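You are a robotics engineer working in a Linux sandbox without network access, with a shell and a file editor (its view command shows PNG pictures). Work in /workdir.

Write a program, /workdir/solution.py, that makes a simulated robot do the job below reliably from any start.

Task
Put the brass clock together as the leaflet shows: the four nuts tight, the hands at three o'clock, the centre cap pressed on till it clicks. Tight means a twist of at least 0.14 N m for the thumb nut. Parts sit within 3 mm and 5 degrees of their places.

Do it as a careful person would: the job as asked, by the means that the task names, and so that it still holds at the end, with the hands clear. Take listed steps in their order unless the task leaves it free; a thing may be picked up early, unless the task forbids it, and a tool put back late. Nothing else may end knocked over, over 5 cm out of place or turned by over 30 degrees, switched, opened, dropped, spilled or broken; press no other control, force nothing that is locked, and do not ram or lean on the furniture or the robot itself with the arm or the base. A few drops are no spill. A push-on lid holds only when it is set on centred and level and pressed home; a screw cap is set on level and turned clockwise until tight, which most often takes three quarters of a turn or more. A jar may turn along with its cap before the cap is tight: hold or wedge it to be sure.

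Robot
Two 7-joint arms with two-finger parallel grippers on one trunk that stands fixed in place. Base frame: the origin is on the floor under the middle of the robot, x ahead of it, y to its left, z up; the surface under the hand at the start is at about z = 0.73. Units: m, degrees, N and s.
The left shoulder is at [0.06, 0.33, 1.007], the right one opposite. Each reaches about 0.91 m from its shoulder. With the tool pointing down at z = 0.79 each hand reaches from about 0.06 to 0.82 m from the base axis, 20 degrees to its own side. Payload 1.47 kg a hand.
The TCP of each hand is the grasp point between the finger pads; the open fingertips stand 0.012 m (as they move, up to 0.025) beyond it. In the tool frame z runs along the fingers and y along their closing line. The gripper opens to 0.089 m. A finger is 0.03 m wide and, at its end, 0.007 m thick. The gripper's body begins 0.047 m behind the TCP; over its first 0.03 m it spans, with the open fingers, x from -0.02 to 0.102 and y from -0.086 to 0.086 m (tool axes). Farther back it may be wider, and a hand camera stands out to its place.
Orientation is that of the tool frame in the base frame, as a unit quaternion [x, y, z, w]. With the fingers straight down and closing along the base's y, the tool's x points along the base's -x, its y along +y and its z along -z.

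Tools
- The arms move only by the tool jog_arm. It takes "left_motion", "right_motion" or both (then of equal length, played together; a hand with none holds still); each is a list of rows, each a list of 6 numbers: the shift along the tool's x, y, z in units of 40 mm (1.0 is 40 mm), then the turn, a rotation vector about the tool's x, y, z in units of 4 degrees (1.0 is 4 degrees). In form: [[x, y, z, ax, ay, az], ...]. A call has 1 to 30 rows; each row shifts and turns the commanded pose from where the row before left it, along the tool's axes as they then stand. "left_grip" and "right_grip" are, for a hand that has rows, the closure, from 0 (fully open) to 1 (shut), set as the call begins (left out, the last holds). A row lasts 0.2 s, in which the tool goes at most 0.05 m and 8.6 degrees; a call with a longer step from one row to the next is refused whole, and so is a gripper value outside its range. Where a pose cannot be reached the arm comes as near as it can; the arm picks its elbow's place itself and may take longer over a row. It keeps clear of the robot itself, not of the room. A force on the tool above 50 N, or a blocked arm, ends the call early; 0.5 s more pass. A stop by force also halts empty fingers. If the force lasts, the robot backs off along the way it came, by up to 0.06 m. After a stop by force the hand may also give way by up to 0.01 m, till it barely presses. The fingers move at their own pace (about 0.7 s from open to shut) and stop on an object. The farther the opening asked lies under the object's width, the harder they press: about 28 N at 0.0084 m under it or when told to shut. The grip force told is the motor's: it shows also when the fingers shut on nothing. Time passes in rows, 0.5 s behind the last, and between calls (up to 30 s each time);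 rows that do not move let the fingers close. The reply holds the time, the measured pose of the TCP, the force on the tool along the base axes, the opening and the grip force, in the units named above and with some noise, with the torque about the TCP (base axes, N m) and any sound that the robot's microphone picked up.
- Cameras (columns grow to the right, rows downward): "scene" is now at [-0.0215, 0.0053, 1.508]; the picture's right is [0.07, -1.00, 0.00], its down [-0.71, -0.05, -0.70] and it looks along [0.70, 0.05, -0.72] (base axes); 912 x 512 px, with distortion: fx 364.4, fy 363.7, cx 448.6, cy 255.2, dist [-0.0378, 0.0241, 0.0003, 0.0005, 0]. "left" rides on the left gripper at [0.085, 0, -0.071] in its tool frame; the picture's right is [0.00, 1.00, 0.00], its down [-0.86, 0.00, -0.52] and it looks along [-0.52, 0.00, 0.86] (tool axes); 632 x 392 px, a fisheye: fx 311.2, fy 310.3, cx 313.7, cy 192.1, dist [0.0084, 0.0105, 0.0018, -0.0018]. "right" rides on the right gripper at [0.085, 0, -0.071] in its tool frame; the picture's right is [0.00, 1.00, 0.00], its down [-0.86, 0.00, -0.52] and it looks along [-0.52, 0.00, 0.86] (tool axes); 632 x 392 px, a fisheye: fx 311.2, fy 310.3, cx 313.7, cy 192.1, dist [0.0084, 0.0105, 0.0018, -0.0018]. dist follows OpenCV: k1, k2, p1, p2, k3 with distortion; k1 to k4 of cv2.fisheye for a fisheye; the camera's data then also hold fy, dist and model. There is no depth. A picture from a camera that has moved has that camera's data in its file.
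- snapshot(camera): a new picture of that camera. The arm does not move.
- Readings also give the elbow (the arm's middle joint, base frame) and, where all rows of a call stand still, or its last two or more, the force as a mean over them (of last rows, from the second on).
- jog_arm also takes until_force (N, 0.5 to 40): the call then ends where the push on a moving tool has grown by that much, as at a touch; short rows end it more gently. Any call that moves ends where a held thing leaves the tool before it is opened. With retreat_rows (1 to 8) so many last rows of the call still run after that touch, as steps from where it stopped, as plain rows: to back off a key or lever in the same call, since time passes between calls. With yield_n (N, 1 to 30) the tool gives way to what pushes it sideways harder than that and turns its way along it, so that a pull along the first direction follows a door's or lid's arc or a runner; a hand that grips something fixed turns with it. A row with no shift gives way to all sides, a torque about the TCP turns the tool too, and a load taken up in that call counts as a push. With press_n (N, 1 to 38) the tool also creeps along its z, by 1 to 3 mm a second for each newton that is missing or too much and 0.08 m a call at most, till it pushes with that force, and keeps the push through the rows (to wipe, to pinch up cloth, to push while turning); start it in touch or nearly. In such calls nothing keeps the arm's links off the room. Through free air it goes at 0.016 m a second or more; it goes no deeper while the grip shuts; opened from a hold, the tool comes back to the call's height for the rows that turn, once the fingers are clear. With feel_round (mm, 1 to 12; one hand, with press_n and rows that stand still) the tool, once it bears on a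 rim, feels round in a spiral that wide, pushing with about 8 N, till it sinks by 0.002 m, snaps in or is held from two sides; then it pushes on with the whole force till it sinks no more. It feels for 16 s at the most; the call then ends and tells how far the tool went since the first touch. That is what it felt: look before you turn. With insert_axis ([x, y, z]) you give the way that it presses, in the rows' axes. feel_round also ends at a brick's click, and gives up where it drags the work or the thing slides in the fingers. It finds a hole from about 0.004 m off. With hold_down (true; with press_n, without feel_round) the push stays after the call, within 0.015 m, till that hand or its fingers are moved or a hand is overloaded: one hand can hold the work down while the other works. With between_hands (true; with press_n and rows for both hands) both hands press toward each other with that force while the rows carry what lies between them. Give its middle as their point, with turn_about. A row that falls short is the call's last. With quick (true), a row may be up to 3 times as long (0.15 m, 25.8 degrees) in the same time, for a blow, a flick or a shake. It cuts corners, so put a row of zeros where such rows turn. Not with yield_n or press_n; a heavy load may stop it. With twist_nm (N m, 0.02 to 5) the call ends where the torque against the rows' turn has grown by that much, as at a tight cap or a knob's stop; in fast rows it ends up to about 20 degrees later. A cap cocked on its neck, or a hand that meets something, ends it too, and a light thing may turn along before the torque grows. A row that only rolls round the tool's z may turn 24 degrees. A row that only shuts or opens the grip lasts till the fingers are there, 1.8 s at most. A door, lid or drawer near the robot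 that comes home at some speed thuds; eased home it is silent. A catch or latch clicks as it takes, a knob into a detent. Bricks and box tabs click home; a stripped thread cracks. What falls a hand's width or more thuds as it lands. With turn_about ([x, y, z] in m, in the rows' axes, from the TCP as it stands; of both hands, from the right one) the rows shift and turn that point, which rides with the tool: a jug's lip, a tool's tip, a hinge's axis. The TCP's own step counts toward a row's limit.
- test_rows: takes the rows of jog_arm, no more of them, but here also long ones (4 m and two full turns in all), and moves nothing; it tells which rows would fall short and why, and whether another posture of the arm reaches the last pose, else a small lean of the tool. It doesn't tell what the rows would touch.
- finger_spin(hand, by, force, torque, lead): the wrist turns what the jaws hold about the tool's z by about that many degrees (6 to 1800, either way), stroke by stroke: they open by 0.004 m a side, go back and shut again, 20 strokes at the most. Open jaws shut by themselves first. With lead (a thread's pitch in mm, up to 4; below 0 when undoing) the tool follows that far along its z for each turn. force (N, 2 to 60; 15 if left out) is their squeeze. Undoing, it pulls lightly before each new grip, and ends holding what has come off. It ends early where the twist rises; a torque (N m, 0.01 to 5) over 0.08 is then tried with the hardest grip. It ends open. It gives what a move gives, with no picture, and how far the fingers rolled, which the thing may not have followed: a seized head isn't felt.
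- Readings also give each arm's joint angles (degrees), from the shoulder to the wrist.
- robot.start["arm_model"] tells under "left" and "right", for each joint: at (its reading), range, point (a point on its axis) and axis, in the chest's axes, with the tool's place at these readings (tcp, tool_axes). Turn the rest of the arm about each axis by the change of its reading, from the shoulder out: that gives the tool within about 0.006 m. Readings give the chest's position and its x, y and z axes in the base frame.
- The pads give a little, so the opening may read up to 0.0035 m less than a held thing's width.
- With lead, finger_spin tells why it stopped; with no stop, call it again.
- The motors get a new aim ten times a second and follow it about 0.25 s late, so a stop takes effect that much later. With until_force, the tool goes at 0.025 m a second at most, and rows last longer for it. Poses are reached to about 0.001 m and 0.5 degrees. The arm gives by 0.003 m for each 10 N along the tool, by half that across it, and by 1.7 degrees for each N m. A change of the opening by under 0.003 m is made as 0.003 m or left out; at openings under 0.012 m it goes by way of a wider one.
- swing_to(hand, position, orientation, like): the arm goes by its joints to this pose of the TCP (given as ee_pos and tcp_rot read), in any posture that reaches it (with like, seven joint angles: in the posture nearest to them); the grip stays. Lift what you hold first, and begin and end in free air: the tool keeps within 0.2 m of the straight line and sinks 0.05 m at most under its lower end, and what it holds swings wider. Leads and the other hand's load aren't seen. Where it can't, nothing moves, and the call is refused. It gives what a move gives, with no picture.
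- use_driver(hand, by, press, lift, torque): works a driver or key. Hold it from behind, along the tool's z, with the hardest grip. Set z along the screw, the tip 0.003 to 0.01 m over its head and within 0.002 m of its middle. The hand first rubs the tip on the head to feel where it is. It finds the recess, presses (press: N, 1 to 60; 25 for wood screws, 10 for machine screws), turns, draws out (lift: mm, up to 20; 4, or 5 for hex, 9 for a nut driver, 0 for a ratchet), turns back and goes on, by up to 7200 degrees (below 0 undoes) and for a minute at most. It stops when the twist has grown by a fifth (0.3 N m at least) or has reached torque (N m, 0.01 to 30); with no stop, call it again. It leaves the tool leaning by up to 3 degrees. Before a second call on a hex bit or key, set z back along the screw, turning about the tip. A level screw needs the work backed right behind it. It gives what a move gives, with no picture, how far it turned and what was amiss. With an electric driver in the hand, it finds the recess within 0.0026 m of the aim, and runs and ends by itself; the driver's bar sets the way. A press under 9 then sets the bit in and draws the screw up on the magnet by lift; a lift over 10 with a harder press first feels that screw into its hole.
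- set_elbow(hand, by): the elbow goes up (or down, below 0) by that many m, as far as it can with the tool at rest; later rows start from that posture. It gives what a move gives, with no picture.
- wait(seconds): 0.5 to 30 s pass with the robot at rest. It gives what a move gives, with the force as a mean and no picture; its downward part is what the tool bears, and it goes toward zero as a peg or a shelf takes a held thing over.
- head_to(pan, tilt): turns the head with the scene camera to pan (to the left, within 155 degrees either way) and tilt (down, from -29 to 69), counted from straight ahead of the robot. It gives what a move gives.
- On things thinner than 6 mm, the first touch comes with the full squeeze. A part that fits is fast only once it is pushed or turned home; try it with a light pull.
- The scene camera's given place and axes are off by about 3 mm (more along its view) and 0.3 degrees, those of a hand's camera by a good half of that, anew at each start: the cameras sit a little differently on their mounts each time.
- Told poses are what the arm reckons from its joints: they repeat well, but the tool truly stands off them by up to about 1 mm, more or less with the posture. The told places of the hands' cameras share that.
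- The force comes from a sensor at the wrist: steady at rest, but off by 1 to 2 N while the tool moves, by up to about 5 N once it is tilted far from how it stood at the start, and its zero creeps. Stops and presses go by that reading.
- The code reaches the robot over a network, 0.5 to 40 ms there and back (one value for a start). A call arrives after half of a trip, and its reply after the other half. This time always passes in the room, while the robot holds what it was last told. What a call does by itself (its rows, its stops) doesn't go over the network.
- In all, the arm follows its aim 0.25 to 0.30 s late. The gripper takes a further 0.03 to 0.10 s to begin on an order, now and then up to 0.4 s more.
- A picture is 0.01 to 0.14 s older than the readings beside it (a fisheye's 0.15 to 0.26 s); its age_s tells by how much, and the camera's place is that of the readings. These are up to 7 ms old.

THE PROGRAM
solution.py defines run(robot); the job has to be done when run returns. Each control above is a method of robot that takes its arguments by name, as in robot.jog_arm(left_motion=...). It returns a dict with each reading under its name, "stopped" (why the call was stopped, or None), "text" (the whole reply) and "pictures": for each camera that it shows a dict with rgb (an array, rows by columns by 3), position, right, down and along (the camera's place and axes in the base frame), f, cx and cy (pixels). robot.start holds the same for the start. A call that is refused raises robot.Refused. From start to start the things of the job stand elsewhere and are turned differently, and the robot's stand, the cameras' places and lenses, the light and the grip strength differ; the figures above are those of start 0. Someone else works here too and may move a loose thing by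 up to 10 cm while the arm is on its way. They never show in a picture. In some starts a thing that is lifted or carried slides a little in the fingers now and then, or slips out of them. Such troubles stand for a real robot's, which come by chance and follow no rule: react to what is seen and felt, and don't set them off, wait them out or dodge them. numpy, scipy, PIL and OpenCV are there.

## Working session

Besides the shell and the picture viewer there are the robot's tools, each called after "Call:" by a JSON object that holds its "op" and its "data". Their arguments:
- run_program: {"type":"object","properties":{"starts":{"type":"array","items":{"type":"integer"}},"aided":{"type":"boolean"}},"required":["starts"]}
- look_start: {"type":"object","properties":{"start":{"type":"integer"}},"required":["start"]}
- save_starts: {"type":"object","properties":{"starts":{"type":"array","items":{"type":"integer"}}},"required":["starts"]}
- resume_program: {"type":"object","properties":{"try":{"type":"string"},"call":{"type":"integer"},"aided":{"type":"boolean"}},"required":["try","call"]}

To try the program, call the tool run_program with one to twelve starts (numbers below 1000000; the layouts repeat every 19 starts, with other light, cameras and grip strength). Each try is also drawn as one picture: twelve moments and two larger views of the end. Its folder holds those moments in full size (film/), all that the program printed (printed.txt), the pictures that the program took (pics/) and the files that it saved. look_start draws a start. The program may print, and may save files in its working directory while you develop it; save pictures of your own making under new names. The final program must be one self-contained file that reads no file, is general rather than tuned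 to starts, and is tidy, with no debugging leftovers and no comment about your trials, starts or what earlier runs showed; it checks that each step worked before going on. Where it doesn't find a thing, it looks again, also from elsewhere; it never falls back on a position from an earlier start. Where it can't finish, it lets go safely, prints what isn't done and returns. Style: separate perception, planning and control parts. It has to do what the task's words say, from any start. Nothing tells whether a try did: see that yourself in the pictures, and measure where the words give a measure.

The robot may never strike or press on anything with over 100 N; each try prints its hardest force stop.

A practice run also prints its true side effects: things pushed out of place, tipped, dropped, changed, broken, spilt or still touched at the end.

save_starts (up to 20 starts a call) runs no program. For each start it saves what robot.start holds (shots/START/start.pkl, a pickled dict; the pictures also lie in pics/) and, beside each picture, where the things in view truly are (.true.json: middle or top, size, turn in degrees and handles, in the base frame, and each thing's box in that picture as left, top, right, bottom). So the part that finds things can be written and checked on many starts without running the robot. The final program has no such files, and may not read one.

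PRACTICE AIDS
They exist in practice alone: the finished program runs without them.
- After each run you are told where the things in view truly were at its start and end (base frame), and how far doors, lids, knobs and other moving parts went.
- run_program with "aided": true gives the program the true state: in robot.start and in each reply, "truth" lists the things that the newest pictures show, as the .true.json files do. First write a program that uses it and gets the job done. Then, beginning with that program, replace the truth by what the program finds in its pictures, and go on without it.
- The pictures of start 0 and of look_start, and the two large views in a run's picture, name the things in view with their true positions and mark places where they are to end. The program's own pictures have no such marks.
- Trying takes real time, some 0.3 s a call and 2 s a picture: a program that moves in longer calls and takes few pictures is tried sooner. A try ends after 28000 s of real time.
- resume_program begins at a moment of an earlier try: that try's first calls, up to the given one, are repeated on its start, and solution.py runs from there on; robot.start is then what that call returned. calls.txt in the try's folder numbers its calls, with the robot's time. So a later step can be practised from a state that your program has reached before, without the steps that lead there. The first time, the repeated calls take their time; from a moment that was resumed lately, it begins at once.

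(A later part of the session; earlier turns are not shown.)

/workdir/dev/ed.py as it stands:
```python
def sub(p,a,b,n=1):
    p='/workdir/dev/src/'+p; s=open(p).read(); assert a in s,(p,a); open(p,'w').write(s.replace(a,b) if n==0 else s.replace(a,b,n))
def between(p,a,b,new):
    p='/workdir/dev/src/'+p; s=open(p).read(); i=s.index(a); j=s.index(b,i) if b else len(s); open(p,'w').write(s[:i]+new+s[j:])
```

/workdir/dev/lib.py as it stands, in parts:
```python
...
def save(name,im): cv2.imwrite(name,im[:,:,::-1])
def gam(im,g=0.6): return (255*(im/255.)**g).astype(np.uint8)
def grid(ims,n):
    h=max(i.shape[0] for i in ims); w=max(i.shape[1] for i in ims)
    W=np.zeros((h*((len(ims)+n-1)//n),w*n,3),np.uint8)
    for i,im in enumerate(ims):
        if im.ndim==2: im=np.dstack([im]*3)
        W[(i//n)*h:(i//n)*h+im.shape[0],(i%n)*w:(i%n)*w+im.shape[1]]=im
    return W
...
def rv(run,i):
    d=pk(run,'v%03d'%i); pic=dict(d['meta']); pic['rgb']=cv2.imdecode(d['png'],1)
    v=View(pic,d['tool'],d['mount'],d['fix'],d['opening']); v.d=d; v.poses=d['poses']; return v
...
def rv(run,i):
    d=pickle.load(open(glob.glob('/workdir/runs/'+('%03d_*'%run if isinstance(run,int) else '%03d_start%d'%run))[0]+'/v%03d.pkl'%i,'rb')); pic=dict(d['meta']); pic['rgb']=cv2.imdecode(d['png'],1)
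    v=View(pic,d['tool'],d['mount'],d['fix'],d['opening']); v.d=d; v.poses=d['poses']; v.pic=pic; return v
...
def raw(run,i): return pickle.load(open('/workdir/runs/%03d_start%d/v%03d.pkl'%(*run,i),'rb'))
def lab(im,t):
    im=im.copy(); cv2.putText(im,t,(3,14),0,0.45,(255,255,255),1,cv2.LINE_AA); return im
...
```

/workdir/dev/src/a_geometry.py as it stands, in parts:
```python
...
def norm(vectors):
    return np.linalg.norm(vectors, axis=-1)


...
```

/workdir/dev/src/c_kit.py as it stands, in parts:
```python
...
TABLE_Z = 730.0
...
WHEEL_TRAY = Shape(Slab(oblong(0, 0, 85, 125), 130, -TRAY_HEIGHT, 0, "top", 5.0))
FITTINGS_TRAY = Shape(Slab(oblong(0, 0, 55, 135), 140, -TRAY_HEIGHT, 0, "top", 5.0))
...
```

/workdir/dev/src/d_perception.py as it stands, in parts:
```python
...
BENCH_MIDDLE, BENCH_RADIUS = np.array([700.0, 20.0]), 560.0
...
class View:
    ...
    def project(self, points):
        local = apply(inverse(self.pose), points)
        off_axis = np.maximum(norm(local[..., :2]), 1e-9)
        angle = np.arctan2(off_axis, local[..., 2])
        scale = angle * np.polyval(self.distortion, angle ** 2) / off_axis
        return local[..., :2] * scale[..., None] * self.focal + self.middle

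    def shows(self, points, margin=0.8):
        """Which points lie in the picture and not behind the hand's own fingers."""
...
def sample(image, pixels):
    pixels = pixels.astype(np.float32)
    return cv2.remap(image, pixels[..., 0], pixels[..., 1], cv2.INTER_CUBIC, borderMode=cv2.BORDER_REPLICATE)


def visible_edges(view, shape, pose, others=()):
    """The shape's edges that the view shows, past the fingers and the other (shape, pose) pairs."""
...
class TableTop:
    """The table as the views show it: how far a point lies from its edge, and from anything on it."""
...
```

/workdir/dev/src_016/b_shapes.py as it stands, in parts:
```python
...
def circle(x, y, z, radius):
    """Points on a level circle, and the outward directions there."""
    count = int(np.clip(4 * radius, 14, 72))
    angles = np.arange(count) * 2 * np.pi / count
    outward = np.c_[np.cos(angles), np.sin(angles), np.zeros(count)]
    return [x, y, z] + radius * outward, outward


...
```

View /workdir/pics/a.png

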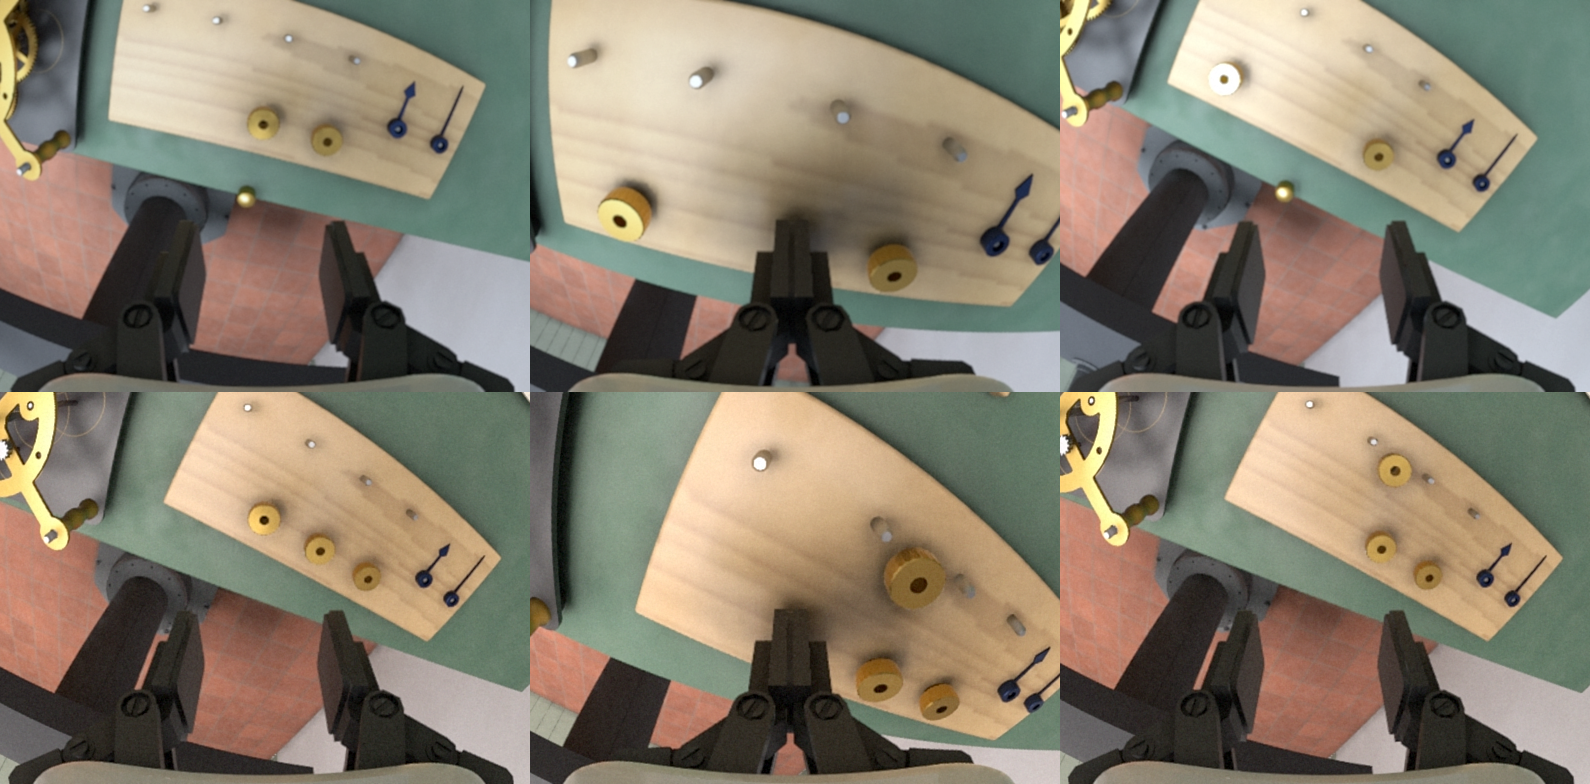

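```bash
cd /workdir; for s in 2 6 9 11; do echo "--- $s"; grep -A60 "take anchor" runs/019_start$s/notes.txt | awk '/insert/{n++; if(n>3) next} /SETBACK/{n=2} {print} /== done|GAVE/{exit}' | grep -v " clock " | head -13 | cut -c1-150; done; grep -h "park" runs/019_start*/notes.txt | cut -c1-60 | head -20
```

```text
--- 2
c99 v19 take anchor left yaw 2 lean 0 (613.08 424.68 742.45 yaw -88.59) s0.87 n173 [-1.60 3.35 0.05]
c107 v20   gripped w 9.9 off [1.41 0.21 -0.62] F [0.10 0.60 -0.30] (612.14 424.49 742.40 yaw -89.19) s0.71 n80 moved [-0.95 -0.19 -0.00]
c107 v20   in hand [-2.34 -0.05 15.93] plan [-0.00 -0.00 15.31]
c112 v21   hold 0.95 unmoved 0.78 ref 0.71 75 [0.83 0.04 -0.95] [0.18 -1.96 -0.24]
c116 v22   hold 0.95 unmoved 0.93 ref 0.71 74 [0.37 0.01 -0.41] [-0.00 -0.37 -0.01]
c120 v22   insert [0.00 0.00 0.00] from [0.11 0.40 50.26] to [0.31 0.30 48.46] True F [0.10 0.60 0.50]
c122 v22   insert [-0.32 -0.16 0.00] from [0.31 -0.50 51.26] to [0.11 -0.50 48.16] True F [0.50 0.60 0.20]
c124 v22   insert [-0.38 0.16 0.00] from [-0.19 -0.40 50.76] to [0.01 -0.20 48.16] True F [0.30 0.80 0.00]
c151 v22 SETBACK the anchor does not go on
c157 v23   hold 0.96 unmoved 0.92 ref 0.71 74 [0.24 -0.01 -0.41] [0.01 -1.06 -0.09]
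c161 v24   hold 0.95 unmoved 0.88 ref 0.71 74 [0.36 -0.02 -0.54] [-0.05 -1.11 -0.07]
c165 v24   insert [0.00 0.00 0.00] from [-0.07 0.48 50.66] to [0.03 0.48 47.76] True F [0.10 0.70 0.00]
c196 v24 SETBACK the anchor does not go on
--- 6
c78 v13 take anchor left yaw -26 lean 0 (715.81 448.15 743.07 yaw -116.49) s0.87 n173 [1.99 1.81 -0.03]
c86 v14   gripped w 9.9 off [0.99 -0.34 -0.33] F [0.30 -0.50 -0.20] (715.38 448.76 743.10 yaw -118.22) s0.76 n84 moved [-0.43 0.61 -0.00]
c86 v14   in hand [-1.63 0.08 15.64] plan [-0.00 -0.00 15.31]
c91 v15   hold 0.80 unmoved 0.73 ref 0.76 82 [0.35 -0.06 -0.59] [0.33 -1.95 -0.53]
c95 v16   hold 0.84 unmoved 0.74 ref 0.76 81 [0.43 -0.07 -0.75] [0.40 -2.23 -0.50]
c99 v16   insert [0.00 0.00 0.00] from [0.59 -0.61 51.14] to [0.19 -0.91 49.64] True F [0.50 -0.60 0.10]
c101 v16   insert [-0.02 0.16 -0.00] from [-0.71 0.49 52.34] to [-0.21 0.39 49.64] True F [0.20 -0.80 0.40]
c103 v16   insert [0.35 -0.03 0.00] from [0.79 0.29 52.64] to [0.29 0.09 49.44] True F [0.30 -0.50 0.00]
c130 v16 SETBACK the anchor does not go on
c136 v17   hold 0.91 unmoved 0.84 ref 0.76 76 [0.07 0.02 -0.18] [0.13 -1.00 -0.38]
c140 v18   hold 0.92 unmoved 0.83 ref 0.76 76 [0.13 0.01 -0.25] [0.11 -0.99 -0.32]
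c144 v18   insert [0.00 0.00 0.00] from [-0.23 -1.19 51.04] to [-0.03 -1.09 49.34] True F [0.40 -0.90 -0.10]
c175 v18 SETBACK the anchor does not go on
--- 9
c74 v13 take anchor left yaw 7 lean 0 (574.25 394.20 742.41 yaw -83.53) s0.94 n174 [-0.38 1.60 0.01]
c82 v14   gripped w 9.9 off [-0.20 -0.06 0.12] F [0.00 0.30 0.00] (573.45 394.43 742.42 yaw -84.20) s0.69 n88 moved [-0.80 0.23 0.02]
c82 v14   in hand [-0.54 -0.16 15.18] plan [-0.00 -0.00 15.31]
c87 v15   hold 0.92 unmoved 0.75 ref 0.69 83 [0.29 -0.06 -0.68] [0.38 -2.17 -0.51]
c91 v16   hold 0.94 unmoved 0.93 ref 0.69 82 [0.30 0.01 -0.39] [0.03 -0.41 -0.18]
c95 v16   insert [0.00 0.00 0.00] from [-0.21 0.08 50.83] to [0.09 0.18 48.93] True F [0.20 0.00 0.40]
c97 v16   insert [-0.28 -0.17 -0.00] from [-0.01 -1.12 51.83] to [-0.01 -0.52 48.93] True F [0.40 0.20 0.10]
c99 v16   insert [-0.38 0.16 0.00] from [0.09 -0.42 51.93] to [-0.01 -0.22 49.03] True F [0.20 0.20 0.30]
c126 v16 SETBACK the anchor does not go on
c132 v17   hold 0.93 unmoved 0.82 ref 0.69 83 [0.30 -0.02 -0.49] [0.19 -1.01 -0.25]
c136 v18   hold 0.90 unmoved 0.84 ref 0.69 81 [0.39 0.02 -0.60] [0.13 -1.01 -0.26]
c140 v18   insert [0.00 0.00 0.00] from [0.98 0.00 50.33] to [1.08 -0.10 48.63] True F [0.40 0.00 0.30]
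c165 v19   seated 0.76 173 (0.18 -0.15 1.28 yaw 2.09)
--- 11
c78 v13 take anchor left yaw 5 lean 0 (605.20 402.69 742.49 yaw -84.95) s0.92 n173 [-0.33 2.21 0.04]
c86 v14   gripped w 10.0 off [0.81 0.53 0.22] F [-0.10 0.00 0.10] (604.50 402.10 742.43 yaw -85.62) s0.73 n85 moved [-0.70 -0.59 -0.02]
c86 v14   in hand [-1.58 -0.02 15.10] plan [-0.00 -0.00 15.31]
c91 v15   hold 0.88 unmoved 0.74 ref 0.73 78 [0.63 -0.10 -0.95] [0.17 -2.20 -0.25]
c95 v16   hold 0.99 unmoved 0.95 ref 0.73 77 [0.32 -0.02 -0.40] [0.04 -0.50 -0.17]
c99 v16   insert [0.00 0.00 0.00] from [0.15 0.31 50.89] to [0.55 -0.59 49.19] True F [0.10 -0.10 0.20]
c101 v16   insert [-0.11 0.10 0.00] from [-0.15 0.11 51.79] to [-0.15 0.11 48.99] True F [-0.20 0.20 0.60]
c103 v16   insert [0.19 0.11 -0.00] from [-0.35 0.21 51.89] to [-0.05 0.01 48.89] True F [0.10 -0.10 0.40]
c130 v16 SETBACK the anchor does not go on
c136 v17   hold 0.92 unmoved 0.85 ref 0.73 77 [-0.02 -0.02 -0.08] [-0.03 -0.51 -0.14]
c140 v18   hold 0.95 unmoved 0.92 ref 0.73 78 [0.39 -0.01 -0.52] [-0.07 -0.84 -0.13]
c144 v18   insert [0.00 0.00 0.00] from [0.14 0.19 50.59] to [0.04 -0.21 48.99] True F [0.10 -0.20 0.60]
c175 v18 SETBACK the anchor does not go on
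c21 v5 park (730.00 -140.00 730.00 yaw -0.00)
c21 v5 park (700.00 -100.00 730.00 yaw -0.00)
c21 v5 park (560.00 130.00 730.00 yaw 0.00)
c21 v5 park (520.00 -180.00 730.00 yaw 0.00)
c21 v5 park (630.00 160.00 730.00 yaw 0.00)
c334 v30 park (740.00 -280.00 730.00 yaw -105.88)
c339 v30 park (740.00 -280.00 730.00 yaw -105.88)
c344 v30 park (740.00 -280.00 730.00 yaw -105.88)
c349 v30 park (740.00 -280.00 730.00 yaw -105.88)
c354 v30 park (740.00 -280.00 730.00 yaw -105.88)
c355 v30 park (740.00 -280.00 730.00 yaw -105.88)
c359 v30 park (740.00 -280.00 730.00 yaw -105.88)
c362 v30 park (740.00 -280.00 730.00 yaw -105.90)
c365 v30 park (740.00 -280.00 730.00 yaw -105.89)
c368 v30 park (740.00 -280.00 730.00 yaw -105.90)
c21 v5 park (570.00 140.00 730.00 yaw 0.00)
c21 v5 park (590.00 120.00 730.00 yaw -0.00)
c836 v98 park (650.00 120.00 730.00 yaw 17.14)
c21 v5 park (570.00 130.00 730.00 yaw -0.00)
c21 v5 park (560.00 140.00 730.00 yaw 0.00)
```

```bash
cd /workdir; for s in 5 8 10 12; do grep "survey [a-z]" runs/019_start$s/notes.txt | grep tray | cut -c1-100; done; cat > /tmp/a.py <<'E'
exec(open('/workdir/dev/lib.py').read())
ims=[]
for s,ii,j in ((5,(0,1),3),(8,(0,1),9),(8,(2,),9),(12,(1,),3)):
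    P=raw((19,s),j)['poses']
    for i in ii:
        v=rv((19,s),i); im=gam(v.rgb,0.8).copy()
        for n,sh in (('wheel tray',WHEEL_TRAY),('fittings tray',FITTINGS_TRAY)):
            e=visible_edges(v,sh,P[n])
            for q in v.project(e.points): cv2.circle(im,(int(q[0]),int(q[1])),1,(255,0,0),-1)
        ims.append(lab(im,'%d/%d'%(s,i)))
save('pics/a.png',grid(ims,2))
E
python /tmp/a.py
```

```text
c9 v2 survey wheel tray (606.71 -502.62 744.05 yaw 0.20) s0.51 n159
c9 v2 survey fittings tray (617.27 -231.55 743.04 yaw -5.85) s0.91 n163
c9 v2 survey wheel tray (603.08 65.17 744.09 yaw -179.92) s0.52 n168
c9 v2 survey fittings tray (795.84 70.78 744.00 yaw 94.49) s0.35 n144
c24 v5 survey wheel tray (595.55 -190.36 743.76 yaw 1.52) s0.53 n162
c24 v5 survey fittings tray (778.43 -216.70 744.00 yaw -7.72) s0.32 n157
c39 v8 survey wheel tray (595.84 -190.33 743.35 yaw -178.51) s0.54 n167
c39 v8 survey fittings tray (462.99 42.02 744.00 yaw 0.13) s0.92 n75
c9 v2 survey wheel tray (745.20 344.21 743.75 yaw -31.94) s0.57 n173
c9 v2 survey fittings tray (617.61 -253.50 744.26 yaw -3.36) s0.99 n156
c9 v2 survey wheel tray (681.72 309.01 743.64 yaw 4.05) s0.57 n182
c9 v2 survey fittings tray (618.63 -196.01 743.08 yaw 0.94) s0.98 n161
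```

View /workdir/pics/a.png

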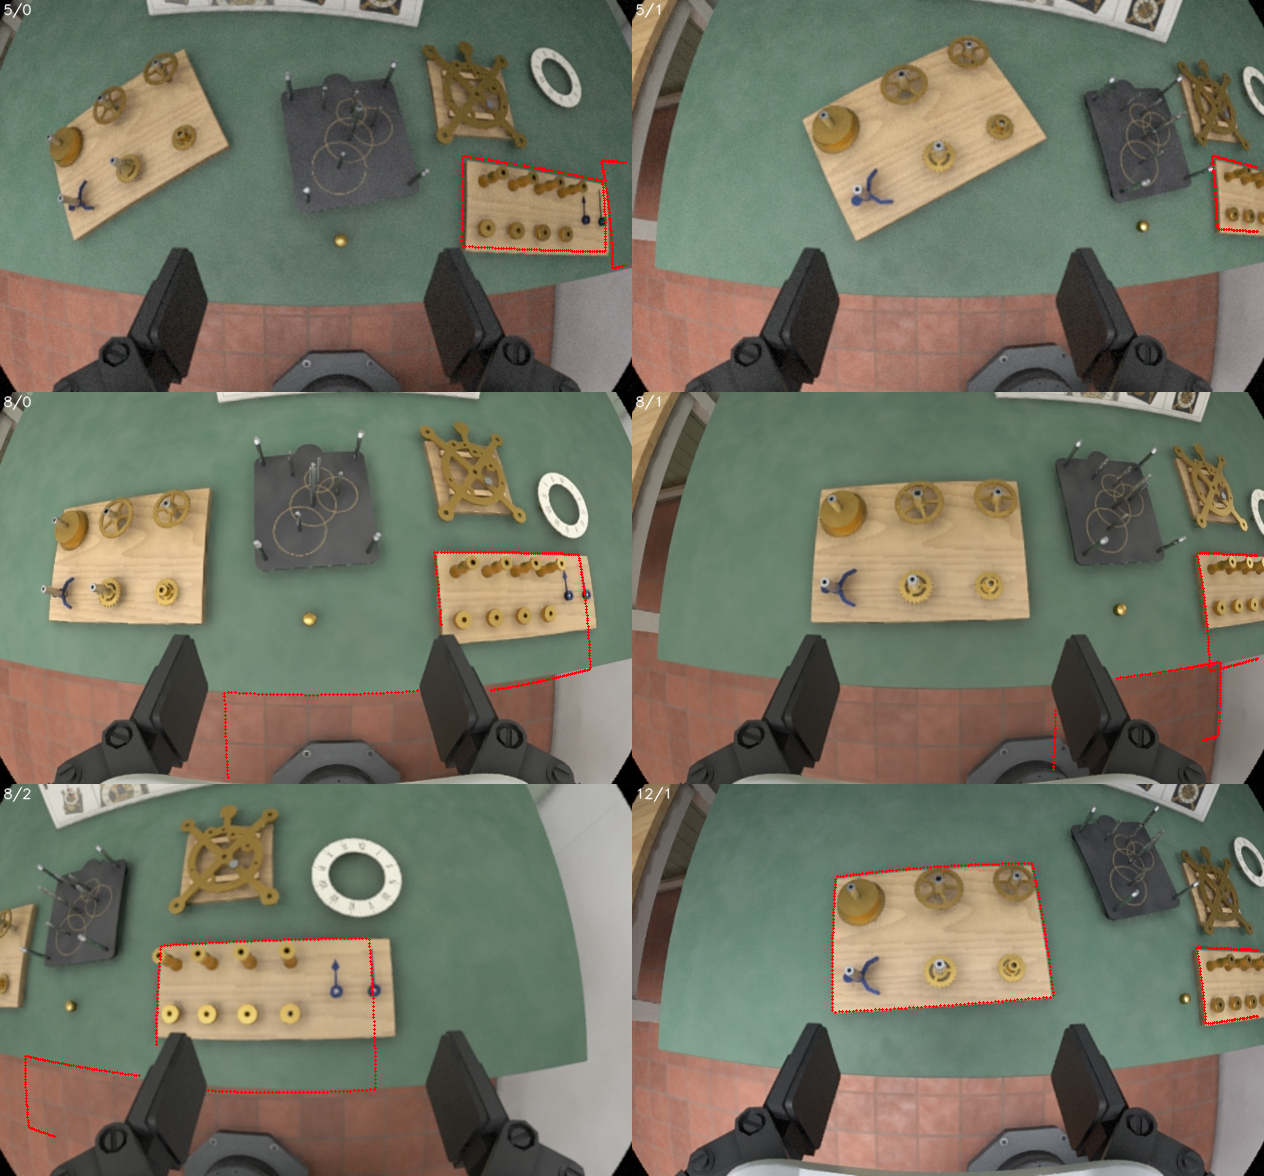

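```bash
cd /workdir; cat > /tmp/e.py <<'E'
exec(open('/workdir/dev/ed.py').read())
between('d_perception.py','class TableTop:',None,'''class TableTop:
    """The table as the views show it, by its tint."""
    CELL = 4.0

    def __init__(self, views):
        ticks = np.arange(-BENCH_RADIUS, BENCH_RADIUS, self.CELL)
        points = np.stack(np.meshgrid(BENCH_MIDDLE[0] + ticks, BENCH_MIDDLE[1] + ticks, [TABLE_Z], indexing="ij"), -1)[:, :, 0]
        middle = norm((points[..., :2] - BENCH_MIDDLE) / [170, 500]) < 1
        bare = np.zeros(middle.shape, np.uint8)
        for view in views:
            seen = view.shows(points, 3.0)
            redness = sample(cv2.GaussianBlur(view.cues[..., 1], (0, 0), 1.5), view.project(points))
            green, wood = np.percentile(redness[seen & middle], [25, 85])
            bare |= seen & (redness < green + 0.28 * (wood - green))
        bare = cv2.morphologyEx(bare, cv2.MORPH_OPEN, np.ones((3, 3)))
        outline = max(cv2.findContours(bare, cv2.RETR_EXTERNAL, cv2.CHAIN_APPROX_SIMPLE)[0], key=cv2.contourArea)
        top = cv2.fillConvexPoly(np.zeros_like(bare), cv2.convexHull(outline), 1)
        self.maps = [cv2.distanceTransform(np.pad(area, 1), cv2.DIST_L2, 5)[1:-1, 1:-1] * self.CELL
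                     for area in (top, top & bare, top & ~bare)]

    def look_up(self, which, points):
        cells = np.round((points[..., :2] - BENCH_MIDDLE + BENCH_RADIUS) / self.CELL).astype(int)
        cells = np.clip(cells, 0, len(self.maps[which]) - 1)
        return self.maps[which][cells[..., 0], cells[..., 1]]

    def from_edge(self, points):
        """How far the points lie inside the table's edge."""
        return self.look_up(0, points)

    def room(self, points):
        """How far round the points the table is bare."""
        return self.look_up(1, points)

    def cover(self, points):
        """How far round the points the table is covered."""
        return self.look_up(2, points)


''')
E
python /tmp/e.py; cat > /tmp/a.py <<'E'
exec(open('/workdir/dev/lib.py').read())
ims=[]
for s in range(1,13):
    V=[rv((19,s),i) for i in range(3)]; t=TableTop(V)
    im=np.dstack([np.clip(t.maps[2]*3,0,255),(t.maps[1]>0)*120,(t.maps[0]>0)*90]).astype(np.uint8)[::-1,::-1]
    ims.append(lab(np.ascontiguousarray(im[60:220]),str(s)))
    xs=np.arange(450,600.); print(s,[int(xs[np.argmax(t.from_edge(np.c_[xs,xs*0+y])>0)]) for y in (-300,0,300)],end='; ')
save('pics/a.png',cv2.resize(grid(ims,3),None,fx=1.5,fy=1.5))
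E
python /tmp/a.py
```

```text
1 [519, 519, 519]; 2 [519, 519, 519]; 3 [514, 514, 514]; 4 [514, 514, 519]; 5 [514, 514, 514]; 6 [514, 514, 519]; 7 [514, 514, 519]; 8 [514, 514, 514]; 9 [514, 514, 519]; 10 [519, 519, 519]; 11 [514, 514, 519]; 12 [519, 519, 519]; 
```

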